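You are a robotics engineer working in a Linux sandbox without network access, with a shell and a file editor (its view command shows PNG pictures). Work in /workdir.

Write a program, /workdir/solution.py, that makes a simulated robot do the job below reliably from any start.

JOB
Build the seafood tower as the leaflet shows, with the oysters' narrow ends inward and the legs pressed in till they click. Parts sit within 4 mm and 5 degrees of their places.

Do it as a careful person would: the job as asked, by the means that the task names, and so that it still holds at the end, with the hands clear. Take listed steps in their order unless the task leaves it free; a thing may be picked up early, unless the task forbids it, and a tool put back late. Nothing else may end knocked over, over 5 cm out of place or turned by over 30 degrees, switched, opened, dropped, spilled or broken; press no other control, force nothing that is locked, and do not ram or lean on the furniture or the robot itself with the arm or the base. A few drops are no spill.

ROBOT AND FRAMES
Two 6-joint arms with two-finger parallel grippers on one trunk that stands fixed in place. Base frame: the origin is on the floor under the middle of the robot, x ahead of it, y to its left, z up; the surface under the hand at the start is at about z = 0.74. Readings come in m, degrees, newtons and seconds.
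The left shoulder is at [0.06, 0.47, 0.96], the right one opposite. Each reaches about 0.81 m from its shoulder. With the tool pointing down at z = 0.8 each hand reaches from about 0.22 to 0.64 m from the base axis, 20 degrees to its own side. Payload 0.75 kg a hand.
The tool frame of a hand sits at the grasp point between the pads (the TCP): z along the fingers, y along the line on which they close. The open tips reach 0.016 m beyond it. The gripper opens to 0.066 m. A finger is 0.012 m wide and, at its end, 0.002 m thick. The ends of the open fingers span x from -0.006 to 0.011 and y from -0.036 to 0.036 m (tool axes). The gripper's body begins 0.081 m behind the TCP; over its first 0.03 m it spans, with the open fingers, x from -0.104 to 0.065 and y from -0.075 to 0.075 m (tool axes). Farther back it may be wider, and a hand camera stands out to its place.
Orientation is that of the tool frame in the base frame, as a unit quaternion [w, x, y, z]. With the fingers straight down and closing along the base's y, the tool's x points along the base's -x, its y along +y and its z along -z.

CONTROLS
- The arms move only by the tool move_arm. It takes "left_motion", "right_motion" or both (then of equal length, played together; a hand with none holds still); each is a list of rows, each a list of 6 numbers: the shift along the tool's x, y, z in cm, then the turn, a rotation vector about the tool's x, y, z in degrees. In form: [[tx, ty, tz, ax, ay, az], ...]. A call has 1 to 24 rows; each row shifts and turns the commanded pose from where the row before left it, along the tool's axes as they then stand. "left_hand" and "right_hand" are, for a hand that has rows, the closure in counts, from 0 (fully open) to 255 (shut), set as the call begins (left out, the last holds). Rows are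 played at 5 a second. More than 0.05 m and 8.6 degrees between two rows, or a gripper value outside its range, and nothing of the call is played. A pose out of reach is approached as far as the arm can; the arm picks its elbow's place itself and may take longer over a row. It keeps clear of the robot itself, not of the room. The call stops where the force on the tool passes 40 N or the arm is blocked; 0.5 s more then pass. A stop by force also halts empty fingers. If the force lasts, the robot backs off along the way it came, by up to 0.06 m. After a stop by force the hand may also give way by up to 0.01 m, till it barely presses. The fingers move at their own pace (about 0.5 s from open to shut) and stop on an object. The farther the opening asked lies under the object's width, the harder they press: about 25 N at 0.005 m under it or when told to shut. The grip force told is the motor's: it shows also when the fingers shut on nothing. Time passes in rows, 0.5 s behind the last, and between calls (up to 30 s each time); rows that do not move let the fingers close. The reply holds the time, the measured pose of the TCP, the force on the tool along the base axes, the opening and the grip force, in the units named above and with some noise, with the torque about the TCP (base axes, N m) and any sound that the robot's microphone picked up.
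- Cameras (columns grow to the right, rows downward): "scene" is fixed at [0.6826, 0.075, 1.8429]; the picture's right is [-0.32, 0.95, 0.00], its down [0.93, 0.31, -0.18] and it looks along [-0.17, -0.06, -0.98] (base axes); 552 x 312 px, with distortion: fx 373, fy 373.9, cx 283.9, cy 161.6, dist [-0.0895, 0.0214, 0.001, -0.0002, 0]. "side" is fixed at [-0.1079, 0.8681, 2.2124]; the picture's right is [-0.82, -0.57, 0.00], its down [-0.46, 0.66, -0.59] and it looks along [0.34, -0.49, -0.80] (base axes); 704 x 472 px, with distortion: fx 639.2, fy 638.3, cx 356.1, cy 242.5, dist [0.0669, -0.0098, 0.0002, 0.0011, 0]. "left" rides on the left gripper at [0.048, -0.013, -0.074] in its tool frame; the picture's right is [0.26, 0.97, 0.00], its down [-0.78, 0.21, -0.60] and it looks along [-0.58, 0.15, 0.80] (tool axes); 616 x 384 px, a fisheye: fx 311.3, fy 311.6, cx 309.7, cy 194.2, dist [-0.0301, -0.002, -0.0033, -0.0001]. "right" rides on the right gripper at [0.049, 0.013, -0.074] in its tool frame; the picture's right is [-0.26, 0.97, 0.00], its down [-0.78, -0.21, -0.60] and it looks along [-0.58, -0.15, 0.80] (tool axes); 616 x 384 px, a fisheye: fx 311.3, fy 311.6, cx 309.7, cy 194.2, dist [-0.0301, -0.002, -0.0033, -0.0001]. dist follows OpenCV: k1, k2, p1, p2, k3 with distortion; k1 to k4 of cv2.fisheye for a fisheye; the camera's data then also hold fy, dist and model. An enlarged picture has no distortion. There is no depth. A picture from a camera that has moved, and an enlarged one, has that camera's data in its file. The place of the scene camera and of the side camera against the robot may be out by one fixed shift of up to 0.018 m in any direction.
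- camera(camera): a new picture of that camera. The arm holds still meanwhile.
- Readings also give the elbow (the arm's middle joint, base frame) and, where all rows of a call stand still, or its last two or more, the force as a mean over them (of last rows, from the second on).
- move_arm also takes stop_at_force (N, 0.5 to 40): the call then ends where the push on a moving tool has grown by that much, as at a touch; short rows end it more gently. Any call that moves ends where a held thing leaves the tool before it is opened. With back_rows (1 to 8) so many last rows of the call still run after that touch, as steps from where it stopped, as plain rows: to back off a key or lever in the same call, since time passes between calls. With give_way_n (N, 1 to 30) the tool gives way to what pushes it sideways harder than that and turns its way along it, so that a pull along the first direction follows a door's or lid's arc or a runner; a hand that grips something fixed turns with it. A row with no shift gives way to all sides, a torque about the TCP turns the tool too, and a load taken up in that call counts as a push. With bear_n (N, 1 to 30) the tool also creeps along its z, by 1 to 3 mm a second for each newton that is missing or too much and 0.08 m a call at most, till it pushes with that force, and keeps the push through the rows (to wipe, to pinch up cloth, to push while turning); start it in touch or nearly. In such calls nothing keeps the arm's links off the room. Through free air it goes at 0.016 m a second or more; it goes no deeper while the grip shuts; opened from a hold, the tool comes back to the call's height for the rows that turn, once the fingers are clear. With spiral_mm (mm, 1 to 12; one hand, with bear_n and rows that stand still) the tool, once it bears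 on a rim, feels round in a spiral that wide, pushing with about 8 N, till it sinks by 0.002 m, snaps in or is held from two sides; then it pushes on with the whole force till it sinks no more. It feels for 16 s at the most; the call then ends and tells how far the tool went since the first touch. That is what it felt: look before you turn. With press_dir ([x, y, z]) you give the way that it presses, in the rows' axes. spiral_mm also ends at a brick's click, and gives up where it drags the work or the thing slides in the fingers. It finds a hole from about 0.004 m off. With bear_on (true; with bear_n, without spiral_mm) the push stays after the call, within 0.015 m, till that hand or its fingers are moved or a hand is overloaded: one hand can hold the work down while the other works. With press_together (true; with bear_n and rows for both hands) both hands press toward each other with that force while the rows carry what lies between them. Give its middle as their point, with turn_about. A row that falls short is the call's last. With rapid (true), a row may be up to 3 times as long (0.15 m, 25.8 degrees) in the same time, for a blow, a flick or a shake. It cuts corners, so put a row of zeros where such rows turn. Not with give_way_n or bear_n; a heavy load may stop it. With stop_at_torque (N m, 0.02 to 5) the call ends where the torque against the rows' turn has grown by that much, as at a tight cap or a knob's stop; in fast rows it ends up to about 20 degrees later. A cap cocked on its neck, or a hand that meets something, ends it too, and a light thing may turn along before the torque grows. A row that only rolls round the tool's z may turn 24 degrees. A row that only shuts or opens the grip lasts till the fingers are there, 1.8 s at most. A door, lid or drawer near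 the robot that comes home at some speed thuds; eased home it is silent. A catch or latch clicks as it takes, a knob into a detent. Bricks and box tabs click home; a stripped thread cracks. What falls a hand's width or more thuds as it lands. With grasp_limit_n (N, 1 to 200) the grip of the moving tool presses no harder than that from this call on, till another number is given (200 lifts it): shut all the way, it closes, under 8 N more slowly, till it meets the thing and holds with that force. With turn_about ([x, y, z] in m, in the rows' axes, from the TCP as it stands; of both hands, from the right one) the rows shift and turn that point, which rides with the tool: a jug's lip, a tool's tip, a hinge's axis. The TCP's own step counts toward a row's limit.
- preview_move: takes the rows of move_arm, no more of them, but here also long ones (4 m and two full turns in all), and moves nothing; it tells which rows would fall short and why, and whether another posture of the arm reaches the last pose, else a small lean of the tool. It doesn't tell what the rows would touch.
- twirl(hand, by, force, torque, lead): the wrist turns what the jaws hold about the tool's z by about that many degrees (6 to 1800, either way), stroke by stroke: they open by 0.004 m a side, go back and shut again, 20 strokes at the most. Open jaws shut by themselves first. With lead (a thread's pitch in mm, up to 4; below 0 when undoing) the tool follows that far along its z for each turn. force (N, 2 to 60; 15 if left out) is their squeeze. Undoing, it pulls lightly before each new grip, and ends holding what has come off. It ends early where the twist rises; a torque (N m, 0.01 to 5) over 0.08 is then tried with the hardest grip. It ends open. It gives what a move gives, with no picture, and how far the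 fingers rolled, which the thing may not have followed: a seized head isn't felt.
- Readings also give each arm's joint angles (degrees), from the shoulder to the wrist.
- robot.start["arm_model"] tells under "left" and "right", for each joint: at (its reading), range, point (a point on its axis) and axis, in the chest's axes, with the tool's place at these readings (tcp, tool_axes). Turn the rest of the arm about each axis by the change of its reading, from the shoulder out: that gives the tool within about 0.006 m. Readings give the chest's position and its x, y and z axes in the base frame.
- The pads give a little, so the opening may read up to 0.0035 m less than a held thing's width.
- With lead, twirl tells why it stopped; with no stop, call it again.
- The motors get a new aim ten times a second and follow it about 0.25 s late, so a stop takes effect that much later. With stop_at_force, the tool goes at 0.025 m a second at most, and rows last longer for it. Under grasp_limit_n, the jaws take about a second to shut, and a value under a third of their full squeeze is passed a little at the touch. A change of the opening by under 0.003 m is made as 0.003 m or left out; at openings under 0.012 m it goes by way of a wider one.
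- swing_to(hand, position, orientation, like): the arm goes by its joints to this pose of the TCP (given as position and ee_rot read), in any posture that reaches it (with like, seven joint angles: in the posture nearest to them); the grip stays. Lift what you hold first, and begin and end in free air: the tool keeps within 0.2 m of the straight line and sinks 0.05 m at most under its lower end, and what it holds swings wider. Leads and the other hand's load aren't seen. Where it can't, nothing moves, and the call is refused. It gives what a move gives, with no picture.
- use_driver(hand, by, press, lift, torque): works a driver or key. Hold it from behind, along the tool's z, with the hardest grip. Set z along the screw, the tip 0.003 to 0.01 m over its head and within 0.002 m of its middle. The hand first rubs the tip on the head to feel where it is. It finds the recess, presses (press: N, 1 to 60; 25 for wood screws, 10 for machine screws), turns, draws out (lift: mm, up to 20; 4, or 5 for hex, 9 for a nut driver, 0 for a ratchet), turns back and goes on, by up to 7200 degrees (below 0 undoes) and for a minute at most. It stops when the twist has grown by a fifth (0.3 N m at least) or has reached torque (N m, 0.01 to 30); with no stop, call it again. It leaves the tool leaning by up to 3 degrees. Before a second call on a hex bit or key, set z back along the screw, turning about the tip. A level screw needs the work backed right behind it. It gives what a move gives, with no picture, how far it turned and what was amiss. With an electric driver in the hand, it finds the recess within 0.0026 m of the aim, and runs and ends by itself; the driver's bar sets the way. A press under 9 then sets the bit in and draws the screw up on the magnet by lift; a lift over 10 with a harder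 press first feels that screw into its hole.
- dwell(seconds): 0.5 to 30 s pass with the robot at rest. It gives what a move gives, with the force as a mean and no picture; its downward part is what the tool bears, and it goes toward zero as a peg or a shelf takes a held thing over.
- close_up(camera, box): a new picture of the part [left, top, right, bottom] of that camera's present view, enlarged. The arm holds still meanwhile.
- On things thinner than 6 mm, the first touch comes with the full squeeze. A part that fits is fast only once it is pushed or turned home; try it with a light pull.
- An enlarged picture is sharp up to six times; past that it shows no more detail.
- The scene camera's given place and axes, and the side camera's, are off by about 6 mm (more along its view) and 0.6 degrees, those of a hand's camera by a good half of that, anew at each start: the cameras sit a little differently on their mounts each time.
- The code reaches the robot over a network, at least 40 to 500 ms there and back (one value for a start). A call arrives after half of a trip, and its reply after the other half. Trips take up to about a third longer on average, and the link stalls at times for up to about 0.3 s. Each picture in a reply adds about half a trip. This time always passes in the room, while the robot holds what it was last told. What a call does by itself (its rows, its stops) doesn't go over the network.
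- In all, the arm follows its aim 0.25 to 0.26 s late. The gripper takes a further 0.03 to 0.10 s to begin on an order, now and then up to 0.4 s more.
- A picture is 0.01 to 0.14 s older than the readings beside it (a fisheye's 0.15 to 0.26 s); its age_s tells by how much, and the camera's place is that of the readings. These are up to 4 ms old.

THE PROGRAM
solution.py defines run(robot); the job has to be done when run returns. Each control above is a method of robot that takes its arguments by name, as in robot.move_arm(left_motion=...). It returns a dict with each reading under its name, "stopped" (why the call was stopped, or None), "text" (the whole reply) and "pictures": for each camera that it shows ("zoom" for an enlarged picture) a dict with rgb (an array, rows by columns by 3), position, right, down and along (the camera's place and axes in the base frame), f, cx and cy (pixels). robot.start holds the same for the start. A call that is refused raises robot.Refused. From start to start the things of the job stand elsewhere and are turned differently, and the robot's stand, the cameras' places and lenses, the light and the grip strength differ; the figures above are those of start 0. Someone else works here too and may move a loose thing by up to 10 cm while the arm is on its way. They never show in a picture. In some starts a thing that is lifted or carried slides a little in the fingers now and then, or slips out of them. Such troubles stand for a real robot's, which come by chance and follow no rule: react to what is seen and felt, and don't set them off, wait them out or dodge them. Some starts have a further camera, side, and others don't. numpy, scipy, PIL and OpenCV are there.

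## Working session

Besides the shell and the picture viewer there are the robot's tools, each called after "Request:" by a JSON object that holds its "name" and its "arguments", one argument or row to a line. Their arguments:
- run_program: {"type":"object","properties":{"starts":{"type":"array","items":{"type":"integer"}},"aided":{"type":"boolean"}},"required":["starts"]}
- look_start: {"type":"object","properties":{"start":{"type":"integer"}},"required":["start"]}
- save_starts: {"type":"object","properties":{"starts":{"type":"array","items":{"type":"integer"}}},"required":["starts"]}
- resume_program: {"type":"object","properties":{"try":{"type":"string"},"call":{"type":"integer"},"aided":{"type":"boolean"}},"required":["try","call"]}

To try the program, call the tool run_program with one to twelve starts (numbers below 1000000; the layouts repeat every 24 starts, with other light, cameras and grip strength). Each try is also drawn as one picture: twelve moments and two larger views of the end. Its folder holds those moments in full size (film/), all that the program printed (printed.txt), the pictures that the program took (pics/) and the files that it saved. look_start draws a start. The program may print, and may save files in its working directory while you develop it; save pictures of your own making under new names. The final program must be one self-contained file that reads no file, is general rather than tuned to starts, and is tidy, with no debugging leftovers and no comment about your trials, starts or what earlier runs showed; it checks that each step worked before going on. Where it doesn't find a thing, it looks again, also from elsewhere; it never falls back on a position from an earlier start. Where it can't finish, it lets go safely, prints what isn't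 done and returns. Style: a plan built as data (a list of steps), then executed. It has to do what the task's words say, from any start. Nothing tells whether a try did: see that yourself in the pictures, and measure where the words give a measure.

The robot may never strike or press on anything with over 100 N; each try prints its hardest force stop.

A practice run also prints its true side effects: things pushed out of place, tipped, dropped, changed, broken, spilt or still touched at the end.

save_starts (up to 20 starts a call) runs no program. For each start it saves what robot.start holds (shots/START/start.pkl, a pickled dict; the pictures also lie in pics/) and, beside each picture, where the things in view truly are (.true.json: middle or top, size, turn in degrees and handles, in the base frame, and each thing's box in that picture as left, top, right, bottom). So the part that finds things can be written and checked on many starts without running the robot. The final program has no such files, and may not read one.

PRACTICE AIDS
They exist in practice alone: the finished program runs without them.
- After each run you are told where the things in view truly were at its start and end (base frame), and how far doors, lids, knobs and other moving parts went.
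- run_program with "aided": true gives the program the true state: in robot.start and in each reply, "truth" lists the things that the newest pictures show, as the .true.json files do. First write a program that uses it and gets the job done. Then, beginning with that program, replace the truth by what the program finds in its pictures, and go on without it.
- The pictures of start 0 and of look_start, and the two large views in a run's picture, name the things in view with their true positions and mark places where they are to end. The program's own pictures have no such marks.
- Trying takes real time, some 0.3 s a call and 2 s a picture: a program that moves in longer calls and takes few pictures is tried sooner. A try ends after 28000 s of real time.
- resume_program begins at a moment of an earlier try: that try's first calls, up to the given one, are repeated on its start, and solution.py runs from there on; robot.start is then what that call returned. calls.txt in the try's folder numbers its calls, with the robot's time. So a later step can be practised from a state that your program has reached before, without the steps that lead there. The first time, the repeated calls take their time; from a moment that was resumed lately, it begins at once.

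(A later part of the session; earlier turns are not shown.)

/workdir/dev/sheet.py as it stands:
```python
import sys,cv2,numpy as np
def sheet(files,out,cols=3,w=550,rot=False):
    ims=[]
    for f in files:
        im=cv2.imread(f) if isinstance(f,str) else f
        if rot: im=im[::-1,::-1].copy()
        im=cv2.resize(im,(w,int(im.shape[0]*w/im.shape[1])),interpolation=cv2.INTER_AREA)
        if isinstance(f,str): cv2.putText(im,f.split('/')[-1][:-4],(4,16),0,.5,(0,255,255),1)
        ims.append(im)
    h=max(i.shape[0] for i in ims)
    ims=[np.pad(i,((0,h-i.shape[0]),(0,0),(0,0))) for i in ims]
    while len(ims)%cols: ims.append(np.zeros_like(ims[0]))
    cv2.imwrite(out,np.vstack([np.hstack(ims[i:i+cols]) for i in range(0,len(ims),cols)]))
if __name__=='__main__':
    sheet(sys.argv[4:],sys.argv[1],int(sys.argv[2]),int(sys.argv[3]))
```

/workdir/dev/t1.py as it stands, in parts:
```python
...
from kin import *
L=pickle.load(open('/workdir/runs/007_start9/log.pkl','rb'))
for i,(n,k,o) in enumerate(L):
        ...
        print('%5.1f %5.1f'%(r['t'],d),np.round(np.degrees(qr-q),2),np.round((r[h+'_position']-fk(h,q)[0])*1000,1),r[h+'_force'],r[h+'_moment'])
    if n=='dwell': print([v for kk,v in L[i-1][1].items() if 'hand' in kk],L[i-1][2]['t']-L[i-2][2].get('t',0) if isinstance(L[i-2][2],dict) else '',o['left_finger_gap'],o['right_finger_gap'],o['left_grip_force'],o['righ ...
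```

Request:
{"name": "run_program", "arguments": {
  "starts": [9],
  "aided": true
}}

```text
start 9: the program crashed; ended at 93 s after 83 calls; force stops 0; side effects: none; picture: runs/008_start9/film.png
truly, at the start (base frame, m): large ice platter middle [0.398, -0.05, 0.76], turned -90.0 degrees; oyster middle [0.276, 0.323, 0.755], turned 17.0 degrees; oyster middle [0.293, 0.242, 0.755], turned 5.0 degrees; oyster middle [0.311, 0.16, 0.755], turned 15.0 degrees; oyster middle [0.366, 0.342, 0.755], turned 8.0 degrees; oyster middle [0.383, 0.261, 0.755], turned 20.0 degrees; oyster middle [0.401, 0.18, 0.755], turned 9.0 degrees; lemon half middle [0.295, -0.274, 0.755], turned -94.0 degrees; lemon half middle [0.291, -0.34, 0.755], turned -94.0 degrees; lemon half middle [0.287, -0.405, 0.755], turned -94.0 degrees; sauce pot middle [0.282, -0.471, 0.761], turned -94.0 degrees; small ice dish middle [0.46, -0.353, 0.777], turned -94.0 degrees; prawn middle [0.443, 0.361, 0.753], turned 18.0 degrees; mussel middle [0.509, 0.372, 0.753], turned 6.0 degrees; prawn middle [0.461, 0.279, 0.753], turned 7.0 degrees; mussel middle [0.614, 0.318, 0.749], turned -23.0 degrees
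truly, at the end (base frame, m): large ice platter middle [0.398, -0.05, 0.76], turned -90.0 degrees; oyster middle [0.276, 0.323, 0.755], turned 17.0 degrees; oyster middle [0.293, 0.242, 0.755], turned 5.0 degrees; oyster middle [0.311, 0.16, 0.755], turned 15.0 degrees; oyster middle [0.366, 0.342, 0.755], turned 8.0 degrees; oyster middle [0.383, 0.261, 0.755], turned 20.0 degrees; oyster middle [0.401, 0.18, 0.755], turned 9.0 degrees; lemon half middle [0.295, -0.274, 0.755], turned -94.0 degrees; lemon half middle [0.291, -0.34, 0.755], turned -94.0 degrees; lemon half middle [0.287, -0.405, 0.755], turned -94.0 degrees; sauce pot middle [0.282, -0.471, 0.761], turned -94.0 degrees; small ice dish middle [0.46, -0.353, 0.777], turned -94.0 degrees; prawn middle [0.443, 0.361, 0.753], turned 18.0 degrees; mussel middle [0.509, 0.372, 0.754], turned 6.0 degrees; prawn middle [0.461, 0.279, 0.753], turned 7.0 degrees; mussel middle [0.614, 0.318, 0.749], turned -23.0 degrees
Traceback (most recent call last):
  File "solution.py", line 90, in run
    views(a,robot,'left','mussel',[0.509,0.372,0.755],80,0.17)
    ~~~~~^^^^^^^^^^^^^^^^^^^^^^^^^^^^^^^^^^^^^^^^^^^^^^^^^^^^^
  File "solution.py", line 83, in views
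    robot.close_up(camera=h,box=[int(max(0,u-half)),int(max(0,v-half)),int(u+half),int(min(384,v+half))]); robot.note('obj',(name,h,P))
    ~~~~~~~~~~~~~~^^^^^^^^^^^^^^^^^^^^^^^^^^^^^^^^^^^^^^^^^^^^^^^^^^^^^^^^^^^^^^^^^^^^^^^^^^^^^^^^^^^^^^^
  File "solution.py", line 70, in g
    o=f(**k); s.log.append((n,k,dict(o))); return o
Refused: -38 is not a number from 0 to 384
```

```bash
cd /workdir; python3 -c "
import sys; sys.path.insert(0,'dev')
from sheet import *
import pickle
L=pickle.load(open('runs/008_start9/log.pkl','rb'))
ims={}
for i,(n,k,o) in enumerate(L):
    if n in('obj','grip'): ims.setdefault(o[0] if n=='obj' else n,[]).append(L[i-1][2]['pictures']['zoom']['rgb'][:,:,::-1])
print({k:len(v) for k,v in ims.items()})
sheet(ims['oyster'][:5]+ims['prawn'][:5]+ims['mussel'][:5]+ims['lemon'][:3]+ims['pot'][:2],'viz/a.png',5,330)
sheet(ims['grip']+ims['leg'][:3],'viz/b.png',3,550)
"
```

```text
Traceback (most recent call last):
  File "<string>", line 5, in <module>
    L=pickle.load(open('runs/008_start9/log.pkl','rb'))
                  ~~~~^^^^^^^^^^^^^^^^^^^^^^^^^^^^^^^^
FileNotFoundError: [Errno 2] No such file or directory: 'runs/008_start9/log.pkl'
```

View /workdir/viz/a.png

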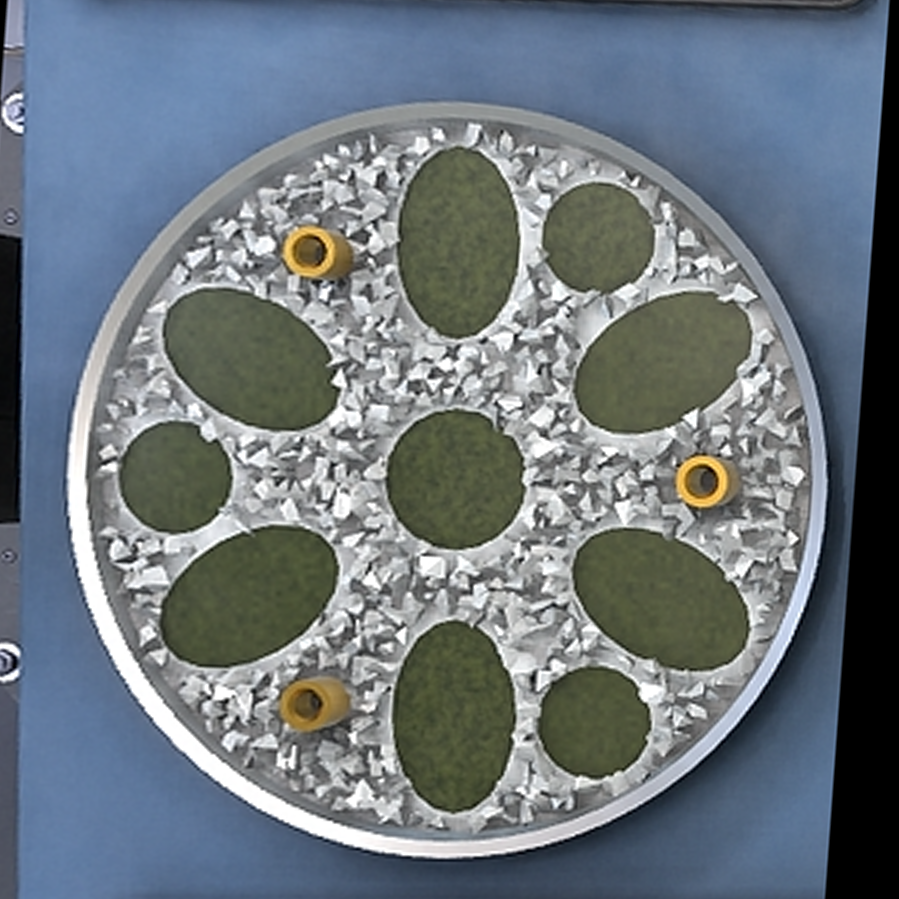

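View /workdir/viz/b.png

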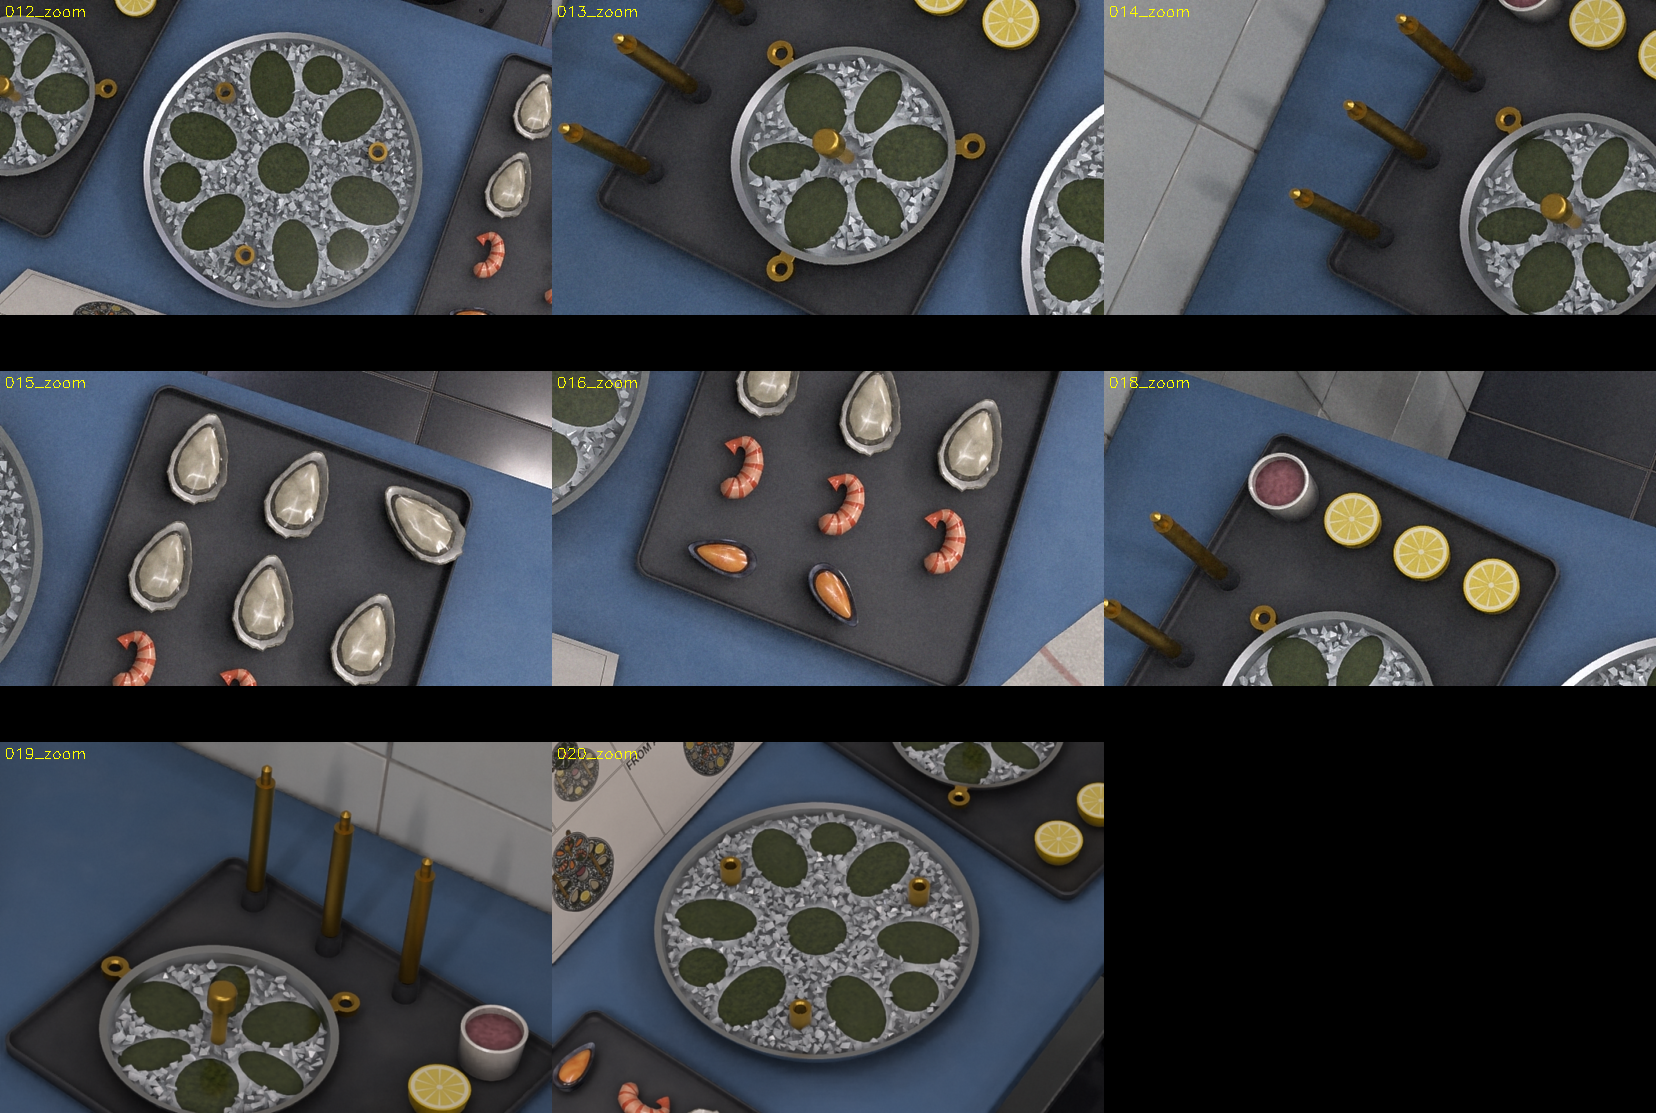

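```bash
mkdir -p /workdir/dev/src; cd /workdir; rm viz/a.png viz/b.png; cat > dev/src/p1_core.py <<'E'
"""Builds the seafood tower of the leaflet with two soft-jointed arms and their hand cameras."""
import cv2
import numpy as np
from scipy.optimize import least_squares
from scipy.spatial.transform import Rotation

MM = 0.001
DEG = np.pi / 180
HANDS = ("left", "right")
UP = np.array([0.0, 0.0, 1.0])


class Trouble(Exception):
    """A step went wrong in a way that looking again may mend."""


# ---------------------------------------------------------------- geometry

def spin(vector):
    return cv2.Rodrigues(np.asarray(vector, float))[0]


def turn_of(rotation):
    return Rotation.from_matrix(rotation).as_rotvec()


def rot_x(angle):
    return spin([angle, 0, 0])


def rot_y(angle):
    return spin([0, angle, 0])


def rot_z(angle):
    return spin([0, 0, angle])


def pose(position=(0, 0, 0), rotation=np.eye(3)):
    matrix = np.eye(4)
    matrix[:3, :3], matrix[:3, 3] = rotation, position
    return matrix


def flat(x, y, z, yaw=0.0):
    return pose((x, y, z), rot_z(yaw))


def inverse(frame):
    return pose(-frame[:3, :3].T @ frame[:3, 3], frame[:3, :3].T)


def carry(frame, points):
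    return np.asarray(points) @ frame[:3, :3].T + frame[:3, 3]


def shifted(frame, shift):
    return pose(frame[:3, 3] + shift, frame[:3, :3])


def raised(frame, height):
    return shifted(frame, height * UP)


def yaw_of(frame):
    return np.arctan2(frame[1, 0] - frame[0, 1], frame[0, 0] + frame[1, 1])


def tilt_of(frame):
    return np.arccos(np.clip(frame[2, 2], -1, 1))


def levelled(frame):
    return flat(*frame[:3, 3], yaw_of(frame))


def apart(a, b):
    return np.linalg.norm(a[:2, 3] - b[:2, 3])


def wrap(angle, period=2 * np.pi):
    return (angle + period / 2) % period - period / 2


def unit(vectors):
    return vectors / (np.linalg.norm(vectors, axis=-1, keepdims=True) + 1e-12)


def downward(heading, pitch=0.0, roll=0.0):
    """Fingers down, then tipped by pitch toward the heading and by roll across it."""
    return rot_z(heading) @ rot_x(roll) @ rot_y(-pitch) @ np.diag([-1.0, 1.0, -1.0])


# ---------------------------------------------------------------- kinematics

UPPER_ARM, FOREARM, HAND_LENGTH = np.hypot(0.3, 0.06), 0.3, 0.1997
ELBOW_OFFSET = np.arctan2(0.06, 0.3)
SHOULDER = {"left": np.array([0.06, 0.47, 0.96]), "right": np.array([0.06, -0.47, 0.96])}
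SIDE = {"left": 1, "right": -1}
JOINT_LOW = np.array([-170, -100, 24, -170, 12, -168]) * DEG
JOINT_HIGH = np.array([170, 68, 172, 170, 122, 168]) * DEG


def forward(hand, joints):
    """Tool pose for joint angles (both arms counted in the right arm's senses)."""
    waist = rot_z(joints[0])
    elbow = SHOULDER[hand] + waist @ rot_y(joints[1] + ELBOW_OFFSET)[:, 2] * UPPER_ARM
    forearm = waist @ rot_y(joints[1] + joints[2])
    tool = forearm @ rot_z(joints[3]) @ rot_y(joints[4]) @ rot_z(joints[5])
    return pose(elbow + forearm[:, 2] * FOREARM + tool[:, 2] * HAND_LENGTH, tool)


def wrist_of(tools):
    return tools[..., :3, 3] - tools[..., :3, 2] * HAND_LENGTH


def joints_for(hand, tools):
    """Joint angles for one or many tool poses; beyond reach the elbow comes out straight."""
    wrist = wrist_of(tools) - SHOULDER[hand]
    cosine = ((wrist ** 2).sum(-1) - UPPER_ARM ** 2 - FOREARM ** 2) / (2 * UPPER_ARM * FOREARM)
    bend = np.arccos(np.clip(cosine, -1, 1))
    waist = np.arctan2(wrist[..., 1], wrist[..., 0])
    lean = (np.arctan2(np.hypot(wrist[..., 0], wrist[..., 1]), wrist[..., 2])
            - np.arctan2(FOREARM * np.sin(bend), UPPER_ARM + FOREARM * np.cos(bend)))
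    cw, sw, cf, sf = np.cos(waist), np.sin(waist), np.cos(lean + bend), np.sin(lean + bend)
    back = np.stack([np.stack([cw * cf, sw * cf, -sf], -1), np.stack([-sw, cw, 0 * cw], -1),
                     np.stack([cw * sf, sw * sf, cf], -1)], -2)
    m = back @ tools[..., :3, :3]
    return np.stack([waist, lean - ELBOW_OFFSET, bend + ELBOW_OFFSET, np.arctan2(m[..., 1, 2], m[..., 0, 2]),
                     np.arccos(np.clip(m[..., 2, 2], -1, 1)), np.arctan2(m[..., 2, 1], -m[..., 2, 0])], -1)


def bearing(hand, point):
    return np.arctan2(point[1] - SHOULDER[hand][1], point[0] - SHOULDER[hand][0])


def glide(start, end, step, long_way=False):
    """Eased poses from start to end; the wrist goes straight and the turn is about the vertical."""
    change = end[:3, :3] @ start[:3, :3].T
    swing = yaw_of(change)
    tip = turn_of(rot_z(-swing) @ change)
    if long_way:
        swing -= np.sign(swing) * 2 * np.pi
    length = max(np.linalg.norm(end[:3, 3] - start[:3, 3]), np.linalg.norm(wrist_of(end) - wrist_of(start)))
    length += abs(swing) * HAND_LENGTH * np.hypot(*start[:2, 2])
    count = int(np.hypot(length / step, np.hypot(swing, np.linalg.norm(tip)) / (7 * DEG))) + 1
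    speeds = np.minimum(np.minimum(np.arange(count + 2) + 1, np.arange(count + 2)[::-1] + 1), 3)
    poses = []
    for share in np.cumsum(speeds) / speeds.sum():
        rotation = rot_z(swing * share) @ spin(tip * share) @ start[:3, :3]
        wrist = wrist_of(start) * (1 - share) + wrist_of(end) * share
        poses.append(pose(wrist + rotation[:, 2] * HAND_LENGTH, rotation))
    return poses


# ---------------------------------------------------------------- cameras

class View:
    """A picture with its lens and the pose of its camera."""

    def __init__(self, picture):
        self.rgb = picture["rgb"]
        u, _, vt = np.linalg.svd(np.array([picture["right"], picture["down"], picture["along"]], float).T)
        self.frame = pose(picture["position"], u @ vt)
        self.focal = np.array([picture["f"], picture.get("fy", picture["f"])], float)
        self.centre = np.array([picture["cx"], picture["cy"]], float)
        self.dist = picture.get("dist")
        self.fisheye = picture.get("model") == "fisheye"

    def pixels(self, points):
        """Pixels of points given in the camera's frame."""
        k = self.dist
        if self.fisheye:
            radius = np.hypot(points[..., 0], points[..., 1]) + 1e-12
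            angle = np.arctan2(radius, points[..., 2])
            t = angle * angle
            xy = points[..., :2] * (angle * (1 + t * (k[0] + t * (k[1] + t * (k[2] + t * k[3])))) / radius)[..., None]
        else:
            xy = points[..., :2] / np.maximum(points[..., 2:], 1e-3)
            if k is not None:
                x, y = xy[..., 0], xy[..., 1]
                t = np.minimum(x * x + y * y, 2.0)
                gain = 1 + t * (k[0] + t * (k[1] + t * k[4]))
                xy = np.stack([x * gain + 2 * k[2] * x * y + k[3] * (t + 2 * x * x),
                               y * gain + k[2] * (t + 2 * y * y) + 2 * k[3] * x * y], -1)
        return xy * self.focal + self.centre

    def project(self, points):
        return self.pixels(carry(inverse(self.frame), points))
E
cat > dev/src/p4_arm.py <<'E'


# ---------------------------------------------------------------- arms

OPENING = 0.066
FRICTION_LAG = np.array([[0.2, 1.0, 0.15, 0.1, 0.3, 0.3], [-0.2, -0.35, -0.45, -0.1, 0.0, -0.3]]) * DEG


class Arm:
    """One arm, moved in true poses: it undoes the errors of its readings and its joints' friction."""

    def __init__(self, robot, hand):
        self.robot, self.hand, self.reply = robot, hand, robot.start
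        self.offsets, self.shift = np.zeros(6), np.zeros(3)
        self.command = self.reading()
        self.lag = FRICTION_LAG.copy()
        self.sense = np.zeros(6, int)

    def told(self, name):
        return self.reply[f"{self.hand}_{name}"]

    def reading(self):
        w, x, y, z = self.told("ee_rot")
        return pose(self.told("position"), Rotation.from_quat([x, y, z, w]).as_matrix())

    def corrected(self, reading):
        joints = joints_for(self.hand, reading)
        return shifted(forward(self.hand, joints + self.offsets), self.shift)

    def tool(self):
        return self.corrected(self.reading())

    def joints(self, tools):
        tools = np.array(tools)
        tools[..., :3, 3] -= self.shift
        return joints_for(self.hand, tools) - self.offsets

    def reaches(self, tools):
        joints = self.joints(tools)
        return ((joints > JOINT_LOW) & (joints < JOINT_HIGH)).all(-1)

    def route(self, start, end, step=0.035):
        """Poses from start to end, turning the way round that the wrist allows."""
        for long_way in (False, True):
            poses = glide(start, end, step, long_way)
            if np.abs(np.diff(self.joints([start] + poses), axis=0)).max() < 1.0:
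                return poses
        raise Trouble("no way for the wrist")

    def send(self, rows, **options):
        self.reply = self.robot.move_arm(**{f"{self.hand}_motion": [[float(v) for v in r] for r in rows]}, **options)
        return self.reply["stopped"]

    def follow(self, poses, **options):
        """Goes through the poses, leading each joint by the lag of its direction of travel."""
        aims = self.joints(poses)
        now = joints_for(self.hand, self.reading())
        lead = joints_for(self.hand, self.command)
        moved, rows, command = np.zeros(6, bool), [], self.command
        for aim in aims:
            going = np.abs(aim - now) > 0.03 * DEG
            self.sense[going] = (aim > now)[going]
            now = np.where(going, aim, now)
            lead = np.where(going, aim - self.lag[self.sense, np.arange(6)], lead)
            lead[2] = max(lead[2], ELBOW_OFFSET + 5 * DEG)
            moved |= going
            target = forward(self.hand, lead)
            step = inverse(command) @ target
            parts = int(max(np.linalg.norm(step[:3, 3]) / 0.049, np.linalg.norm(turn_of(step[:3, :3])) / 0.148)) + 1
            turn = turn_of(step[:3, :3]) / parts
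            rows += [np.r_[spin(-turn * i) @ step[:3, 3] / parts * 100, turn / DEG] for i in range(parts)]
            command = target
        rows.append(np.zeros(6))
        for chunk in np.array_split(rows, (len(rows) + 23) // 24):
            stopped = self.send(chunk, **options)
            if stopped:
                self.command = self.reading()
                return stopped
        self.command = command
        error = joints_for(self.hand, self.reading()) - lead - self.lag[self.sense, np.arange(6)]
        for joint in np.flatnonzero(moved):
            self.lag[:, joint] += 0.3 * error[joint]
            self.lag[self.sense[joint], joint] += 0.5 * error[joint]
        self.lag = 0.1 * FRICTION_LAG + 0.9 * self.lag if len(rows) > 8 else self.lag
        return None

    def go(self, *tools, step=0.035, **options):
        poses, start = [], self.tool()
        for tool in tools:
            poses += self.route(start, tool, step)
            start = tool
        return self.follow(poses, **options)

    def settle(self, tool, within=0.7 * MM, tries=4):
        """Creeps up on a pose until the readings agree with it."""
        for _ in range(tries):
            if np.linalg.norm(self.tool()[:3, 3] - tool[:3, 3]) < within:
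                break
            self.follow([tool])

    def grip(self, gap, force=None):
        options = {f"{self.hand}_hand": int(np.clip(round(255 * (1 - gap / OPENING)), 0, 255))}
        if force:
            options["grasp_limit_n"] = force
        self.send(np.zeros((1, 6)), **options)
E
cat > dev/src/rec.py <<'E'


import pickle, traceback, zlib
np.set_printoptions(suppress=True, precision=4, linewidth=170)
class Rec:
    def __init__(s, r): s.r = r; s.start = r.start; s.log = [('start', {}, dict(r.start))]; s.Refused = r.Refused
    def __getattr__(s, n):
        f = getattr(s.r, n)
        def g(**k):
            o = f(**k); s.log.append((n, k, dict(o))); return o
        return g
    def note(s, n, o): s.log.append((n, {}, o))
    def save(s): pickle.dump(s.log, open('log.pkl', 'wb'))
def run(robot):
    robot = Rec(robot)
    try: main(robot)
    finally: robot.save()
E
cat > dev/src/x_views.py <<'E'

def views(a,robot,name,P,half,dist,zmin=0.80):
    h=a.hand; sg=1 if h=='right' else -1; P=np.array(P); base=bearing(h,P)
    for yaw,pitch in [(-140,-5),(-95,0),(-45,10),(0,25),(0,-30),(45,10),(95,0),(140,-5)]:
        R=downward(base+yaw*DEG,pitch*DEG)
        al=R@np.array([-0.50,-0.15*sg,0.85]); cam=P-al*dist; T=pose(cam-R@[0.048,0.013*sg,-0.074],R)
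        if T[2,3]<zmin or not a.reaches(T): continue
        a.go(T); e0=a.tool()[:3,3]-T[:3,3]; n=len(robot.log); a.settle(T); e1=a.tool()[:3,3]-T[:3,3]
        robot.note('servo',(e0,e1,len(robot.log)-n))
        v=View(robot.camera(camera=h)['pictures'][h]); u,v=v.project(P)
        robot.close_up(camera=h,box=[int(max(0,u-half)),int(max(0,v-half)),int(u+half),int(min(384,v+half))]); robot.note('obj',(name,h,P))
    p=a.tool()[:3,3]; a.go(pose([p[0],p[1],1.0],downward(base)))
def main(robot):
    l,r=Arm(robot,'left'),Arm(robot,'right')
    r.go(pose([0.25,-0.4,1.05],downward(0)))
    views(l,robot,'oyster',[0.366,0.342,0.757],95,0.18)
    views(l,robot,'prawn',[0.443,0.361,0.753],80,0.17)
    views(l,robot,'mussel',[0.509,0.372,0.755],80,0.17)
    l.go(pose([0.25,0.4,1.05],downward(0)))
    views(r,robot,'lemon',[0.295,-0.274,0.76],80,0.18)
    views(r,robot,'dish',[0.46,-0.353,0.77],150,0.27,zmin=0.9)
    views(r,robot,'pot',[0.282,-0.471,0.765],60,0.27,zmin=0.9)
    views(r,robot,'leg',[0.44,-0.49,0.83],130,0.25,zmin=0.92)
    r.go(pose([0.3,-0.25,1.05],downward(0)))
    u,v=View(robot.start['pictures']['scene']).project([0.3,-0.02,1.0])
    for roll in (90,0):
        r.go(pose([0.3,0.05,1.0],downward(np.pi/2,np.pi/2)@rot_z(roll*DEG))); robot.close_up(camera='scene',box=[int(u-70),int(max(0,v-55)),int(u+70),int(v+55)]); robot.note('grip',0)
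E
cat dev/src/{p1_core,p4_arm,x_views,rec}.py > solution.py
```

```text
(no output)
```

Request:
{"name": "run_program", "arguments": {
  "starts": [9],
  "aided": true
}}

```text
start 9: the program ran to its end; ended at 433 s after 315 calls; force stops 0; side effects: none; picture: runs/009_start9/film.png
truly, at the start (base frame, m): large ice platter middle [0.398, -0.05, 0.76], turned -90.0 degrees; oyster middle [0.276, 0.323, 0.755], turned 17.0 degrees; oyster middle [0.293, 0.242, 0.755], turned 5.0 degrees; oyster middle [0.311, 0.16, 0.755], turned 15.0 degrees; oyster middle [0.366, 0.342, 0.755], turned 8.0 degrees; oyster middle [0.383, 0.261, 0.755], turned 20.0 degrees; oyster middle [0.401, 0.18, 0.755], turned 9.0 degrees; lemon half middle [0.295, -0.274, 0.755], turned -94.0 degrees; lemon half middle [0.291, -0.34, 0.755], turned -94.0 degrees; lemon half middle [0.287, -0.405, 0.755], turned -94.0 degrees; sauce pot middle [0.282, -0.471, 0.761], turned -94.0 degrees; small ice dish middle [0.46, -0.353, 0.777], turned -94.0 degrees; prawn middle [0.443, 0.361, 0.753], turned 18.0 degrees; mussel middle [0.509, 0.372, 0.753], turned 6.0 degrees; prawn middle [0.461, 0.279, 0.753], turned 7.0 degrees; mussel middle [0.614, 0.318, 0.749], turned -23.0 degrees
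truly, at the end (base frame, m): large ice platter middle [0.398, -0.05, 0.76], turned -90.0 degrees; oyster middle [0.276, 0.323, 0.755], turned 17.0 degrees; oyster middle [0.293, 0.242, 0.755], turned 5.0 degrees; oyster middle [0.311, 0.16, 0.755], turned 15.0 degrees; oyster middle [0.366, 0.342, 0.755], turned 8.0 degrees; oyster middle [0.383, 0.261, 0.755], turned 20.0 degrees; oyster middle [0.401, 0.18, 0.755], turned 9.0 degrees; lemon half middle [0.295, -0.274, 0.755], turned -94.0 degrees; lemon half middle [0.291, -0.34, 0.755], turned -94.0 degrees; lemon half middle [0.287, -0.405, 0.755], turned -94.0 degrees; sauce pot middle [0.282, -0.471, 0.761], turned -94.0 degrees; small ice dish middle [0.46, -0.353, 0.777], turned -94.0 degrees; prawn middle [0.465, 0.326, 0.753], turned 14.0 degrees; mussel middle [0.509, 0.372, 0.754], turned 6.0 degrees; prawn middle [0.461, 0.279, 0.753], turned 7.0 degrees; mussel middle [0.614, 0.318, 0.749], turned -23.0 degrees
```

```bash
cd /workdir; python3 -c "
import sys; sys.path.insert(0,'dev')
from sheet import *
import pickle
L=pickle.load(open('runs/009_start9/log.pkl','rb'))
ims={}
for i,(n,k,o) in enumerate(L):
    if n in('obj','grip'): ims.setdefault(o[0] if n=='obj' else n,[]).append(L[i-1][2]['pictures']['zoom']['rgb'][:,:,::-1])
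S=[o for n,k,o in L if n=='servo']
print(np.round([np.linalg.norm(s[0])*1000 for s in S],1),np.round([np.linalg.norm(s[1])*1000 for s in S],1),[s[2] for s in S])
print({k:len(v) for k,v in ims.items()})
sheet(ims['oyster'][1:6]+ims['prawn'][:5]+ims['mussel'][:5]+ims['lemon'][1:4]+ims['pot'][:2],'viz/a.png',5,330)
sheet(ims['grip']+ims['leg'][:2]+ims['dish'][:2],'viz/b.png',3,550)
"
```

```text
[ 5.1  1.   2.2  4.7  3.   3.3  1.9  2.3  0.8  0.7  3.4  2.7  1.8  2.
  1.8  2.   1.5  3.4  2.7  2.8  3.   2.7  3.3  1.9  2.6  1.6  1.1  0.9
  3.4  2.9  2.6  2.6  2.9  4.4  1.1  2.6  3.4  2.4  1.7 12.4 32.3 34.4
 52.2 14.  15.9 49.3 67.6 48.2 35.5 13.4] [ 1.9  0.5  0.4  1.3  2.3  0.6  2.3  0.7  0.4  0.7  0.6  0.5  0.3  0.5
  1.1  0.6  0.3  1.7  3.2  0.8  1.8  0.9  0.6  0.7  1.   0.9  0.2  0.6
  1.6  0.7  0.7  0.7  0.4  0.7  0.4  0.4  1.3  0.3  0.2 12.2 37.6 28.2
 16.7  2.1  2.1 21.9 11.1 21.1 15.9 44.5] [4, 1, 3, 4, 4, 1, 4, 4, 2, 0, 1, 3, 2, 1, 4, 1, 4, 4, 4, 4, 4, 4, 2, 2, 4, 4, 1, 1, 4, 2, 1, 4, 2, 2, 2, 2, 4, 1, 2, 4, 4, 4, 4, 4, 4, 4, 4, 4, 4, 4]
{'oyster': 7, 'prawn': 7, 'mussel': 7, 'lemon': 7, 'dish': 7, 'pot': 7, 'leg': 8, 'grip': 2}
```

```bash
cd /workdir; cat dev/src/{p1_core,p4_arm}.py > dev/lib.py; cat > dev/t2.py <<'E'
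import sys; sys.path.insert(0,'/workdir/dev')
from lib import *
import pickle
np.set_printoptions(suppress=True, precision=2, linewidth=170)
L=pickle.load(open('/workdir/runs/009_start9/log.pkl','rb'))
def rd(o,h):
    w,x,y,z=o[h+'_ee_rot']; return pose(o[h+'_position'],Rotation.from_quat([x,y,z,w]).as_matrix())
C={h:rd(L[0][2],h) for h in HANDS}; cnt=0
for i,(n,k,o) in enumerate(L):
    if n=='move_arm':
        h='left' if 'left_motion' in k else 'right'
        for r in k[h+'_motion']: C[h]=C[h]@pose(np.array(r[:3])/100,spin(np.array(r[3:])*DEG))
        e=(joints_for(h,rd(o,h))-joints_for(h,C[h]))/DEG
        extra=[l for l in o['text'].split('\n') if not l.startswith(('t:','left_','right_','chest')) and 'allow a turn' not in l]
        if extra or (np.abs(e).max()>1.6 and cnt<12) or 12<i<34: cnt+=np.abs(e).max()>1.6; print(i,h,len(k[h+'_motion']),joints_for(h,C[h])/DEG,e,(rd(o,h)-C[h])[:3,3]*1000,extra)
E
python3 dev/t2.py | cut -c1-330 | head -50
```

```text
13 left 2 [-15.26   8.9  124.86   1.22  45.83 101.65] [ 0.28  0.97 -0.29 -1.45 -0.12  1.28] [-0.18 -2.04 -4.42] []
18 left 11 [-10.68   1.81 138.35 -13.65  34.61  67.4 ] [-0.23  0.44  0.08 -1.83 -0.01  1.67] [-1.83 -4.36 -1.87] []
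19 left 2 [-11.26   3.25 137.53 -13.39  34.53  67.17] [ 0.11 -0.4   0.7  -1.76  0.03  1.43] [-4.18 -2.08 -0.01] []
20 left 2 [-10.69   2.14 137.41 -13.14  34.53  67.17] [-0.1   0.55  0.69 -1.95 -0.08  1.47] [-6.16 -3.06 -4.73] []
21 left 2 [-11.18   3.19 137.41 -12.94  34.64  67.17] [ 0.21 -0.4   0.63 -1.82  0.06  1.42] [-3.65 -1.83  0.22] []
26 left 14 [-24.75  28.27  97.79   0.74  83.61  -2.93] [ 0.2  -0.15  0.2  -0.61 -0.15  0.75] [-0.84 -0.65  0.11] []
27 left 2 [-24.75  27.18  98.64  -0.2   83.74  -1.7 ] [ 0.09  0.89 -0.62 -0.59  0.01 -0.23] [ 1.25 -2.24 -3.6 ] []
28 left 2 [-24.4   27.02  99.01  -0.31  83.56  -1.35] [-0.22  0.96 -0.43 -0.58 -0.08 -0.37] [-0.47 -3.43 -4.67] []
29 left 2 [-24.34  26.93  98.31  -0.34  83.7   -1.17] [-0.32  1.07  0.21 -0.66 -0.11  0.07] [-4.47 -2.53 -6.98] []
30 left 2 [-24.25  26.82  98.28   0.42  83.74  -2.24] [-0.38  0.98  0.24 -0.84 -0.16  0.7 ] [-4.71 -3.5  -6.62] []
61 left 2 [-13.07  22.46 106.56   5.09  46.82 139.09] [-0.1  -0.22  0.67 -1.76 -0.29  1.5 ] [-4.31 -4.33 -1.45] []
76 left 11 [ -6.86  13.45 123.61 -12.26  36.84  63.16] [-0.27  1.02 -0.22 -1.76  0.22  1.6 ] [-1.84 -5.24 -4.99] []
124 left 11 [ -4.77  21.47 109.09 -10.55  42.92  59.5 ] [-0.22  1.1  -0.09 -1.66  0.27  1.5 ] [-2.98 -5.38 -7.07] []
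309 right 16 [-40.95 -38.92 154.93  10.68  63.67 -90.53] [ 8.59  2.91 -1.44 -2.86 -2.55 13.64] [14.16  3.44 -1.33] ["right hand out of reach, approached as far as the arm can: row 14 (row 14: the arm would meet the robot's body; short by 0.007 m and 3.0 degrees)"]
310 right 2 [ -47.21  -40.67  155.77   13.14   65.31 -100.54] [14.84  4.62 -2.23 -5.32 -4.18 23.64] [20.76  4.89 -2.79] ["right hand out of reach, approached as far as the arm can: row 1 (row 1: the arm would meet the robot's body; short by 0.007 m and 4.0 degrees)"]
311 right 2 [ -54.12  -42.53  156.65   15.81   67.15 -111.61] [21.76  6.46 -3.08 -7.99 -6.03 34.72] [26.75  6.   -4.65] ["right hand out of reach, approached as far as the arm can: row 1 (row 1: the arm would meet the robot's body; short by 0.007 m and 4.0 degrees)"]
312 right 2 [ -61.04  -44.37  157.5    18.48   69.   -122.68] [ 28.69   8.44  -3.99 -10.68  -7.8   45.82] [31.18  6.86 -6.83] ["right hand out of reach, approached as far as the arm can: row 1 (row 1: the arm would meet the robot's body; short by 0.005 m and 5.0 degrees)"]
313 right 2 [ -67.97  -46.32  158.4    21.18   70.78 -133.77] [ 35.71  10.37  -4.81 -13.38  -9.65  56.98] [34.17  8.23 -9.46] ["right hand out of reach, approached as far as the arm can: row 1 (row 1: the arm would meet the robot's body; short by 0.004 m and 5.0 degrees)"]
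```

View /workdir/viz/a.png

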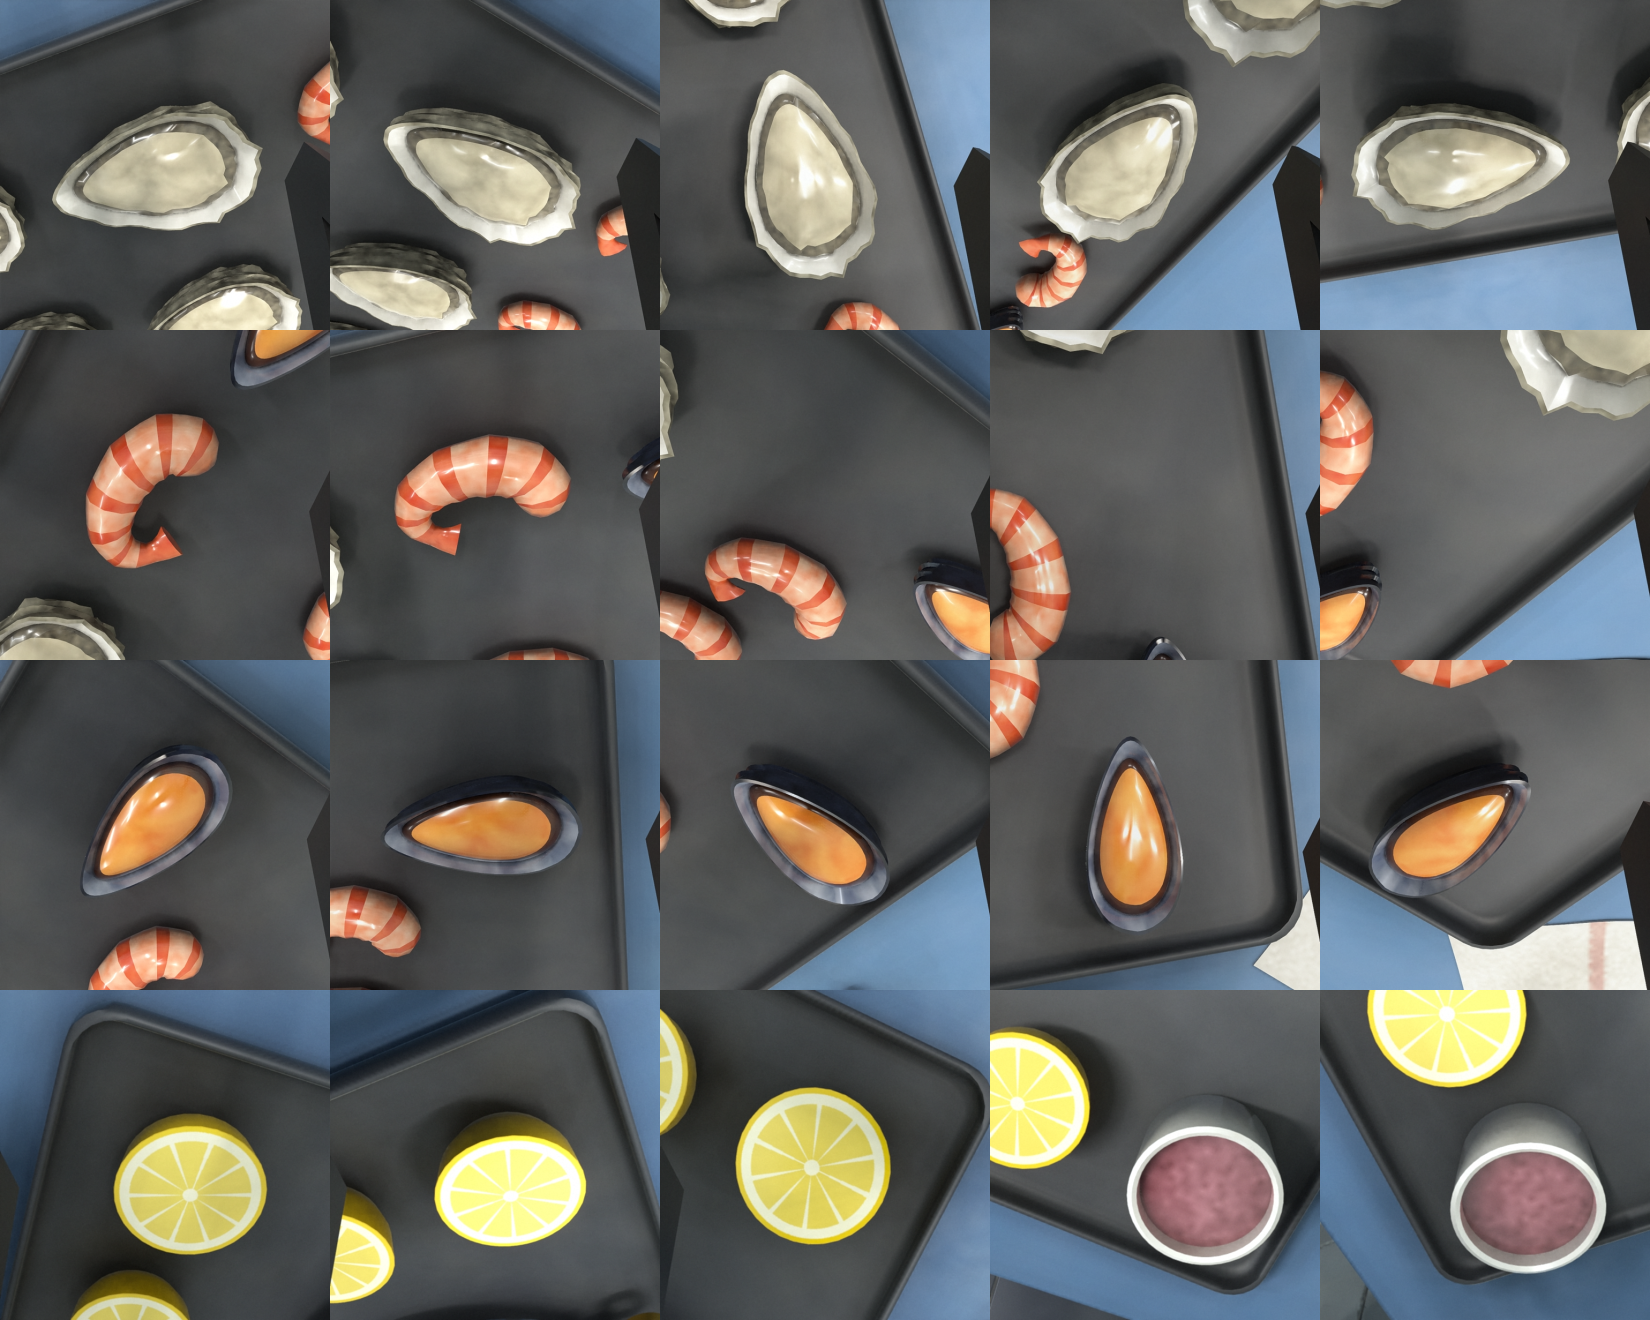

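View /workdir/viz/b.png

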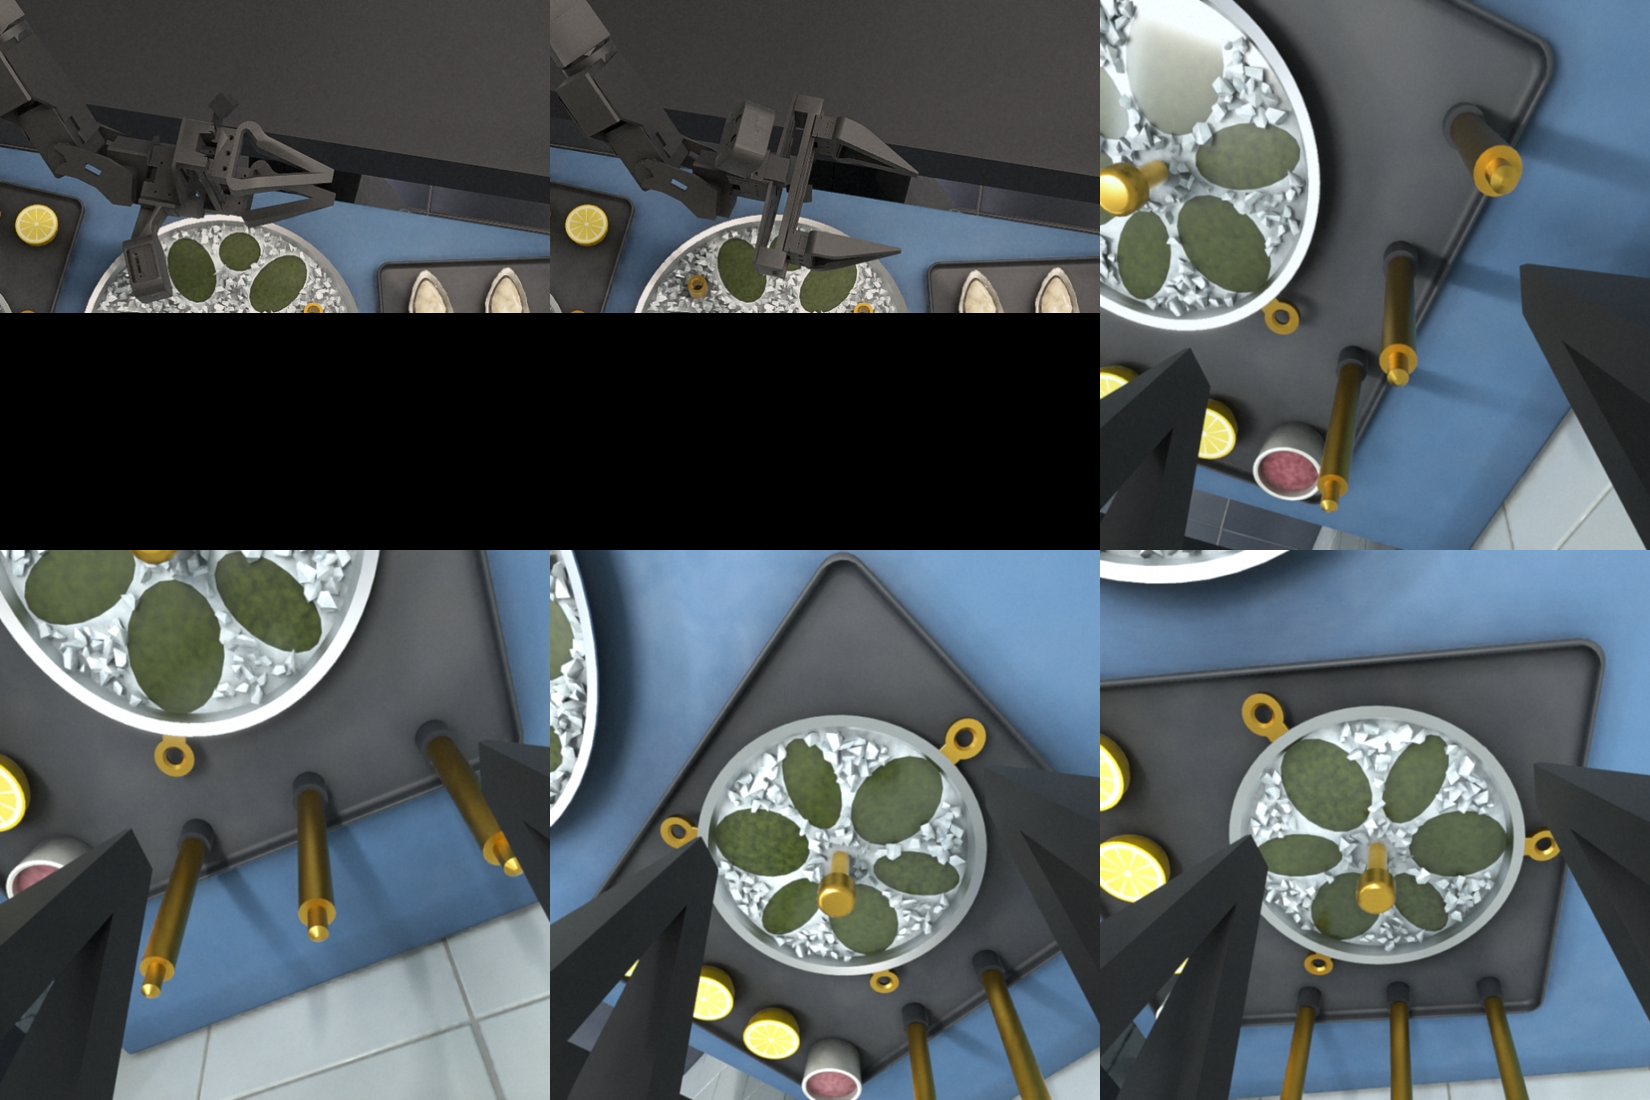

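```bash
cd /workdir; cat > dev/t3.py <<'E'
import sys; sys.path.insert(0,'/workdir/dev')
from lib import *
import pickle
np.set_printoptions(suppress=True, precision=2, linewidth=170)
L=pickle.load(open('/workdir/runs/007_start9/log.pkl','rb'))
ims=[]
for i,(n,k,o) in enumerate(L):
    if n=='camera' and k['camera']=='right' and L[i-1][2]['right_finger_gap'] in (0.0659,0.025):
        im=o['pictures']['right']['rgb'][:,:,::-1]; im=(255*(im/255.)**.6).astype(np.uint8)
        im=cv2.resize(im[90:384,100:560],None,fx=2,fy=2,interpolation=cv2.INTER_CUBIC)
        for x in range(100,560,50): cv2.putText(im,str(x),((x-100)*2,12),0,.4,(0,0,255),1); cv2.line(im,((x-100)*2,0),((x-100)*2,5),(0,0,255))
        for y in range(100,384,50): cv2.putText(im,str(y),(0,(y-90)*2),0,.4,(0,0,255),1)
        ims.append(im)
cv2.imwrite('/workdir/viz/a.png',np.hstack(ims))
E
python3 dev/t3.py
```

```text
(no output)
```

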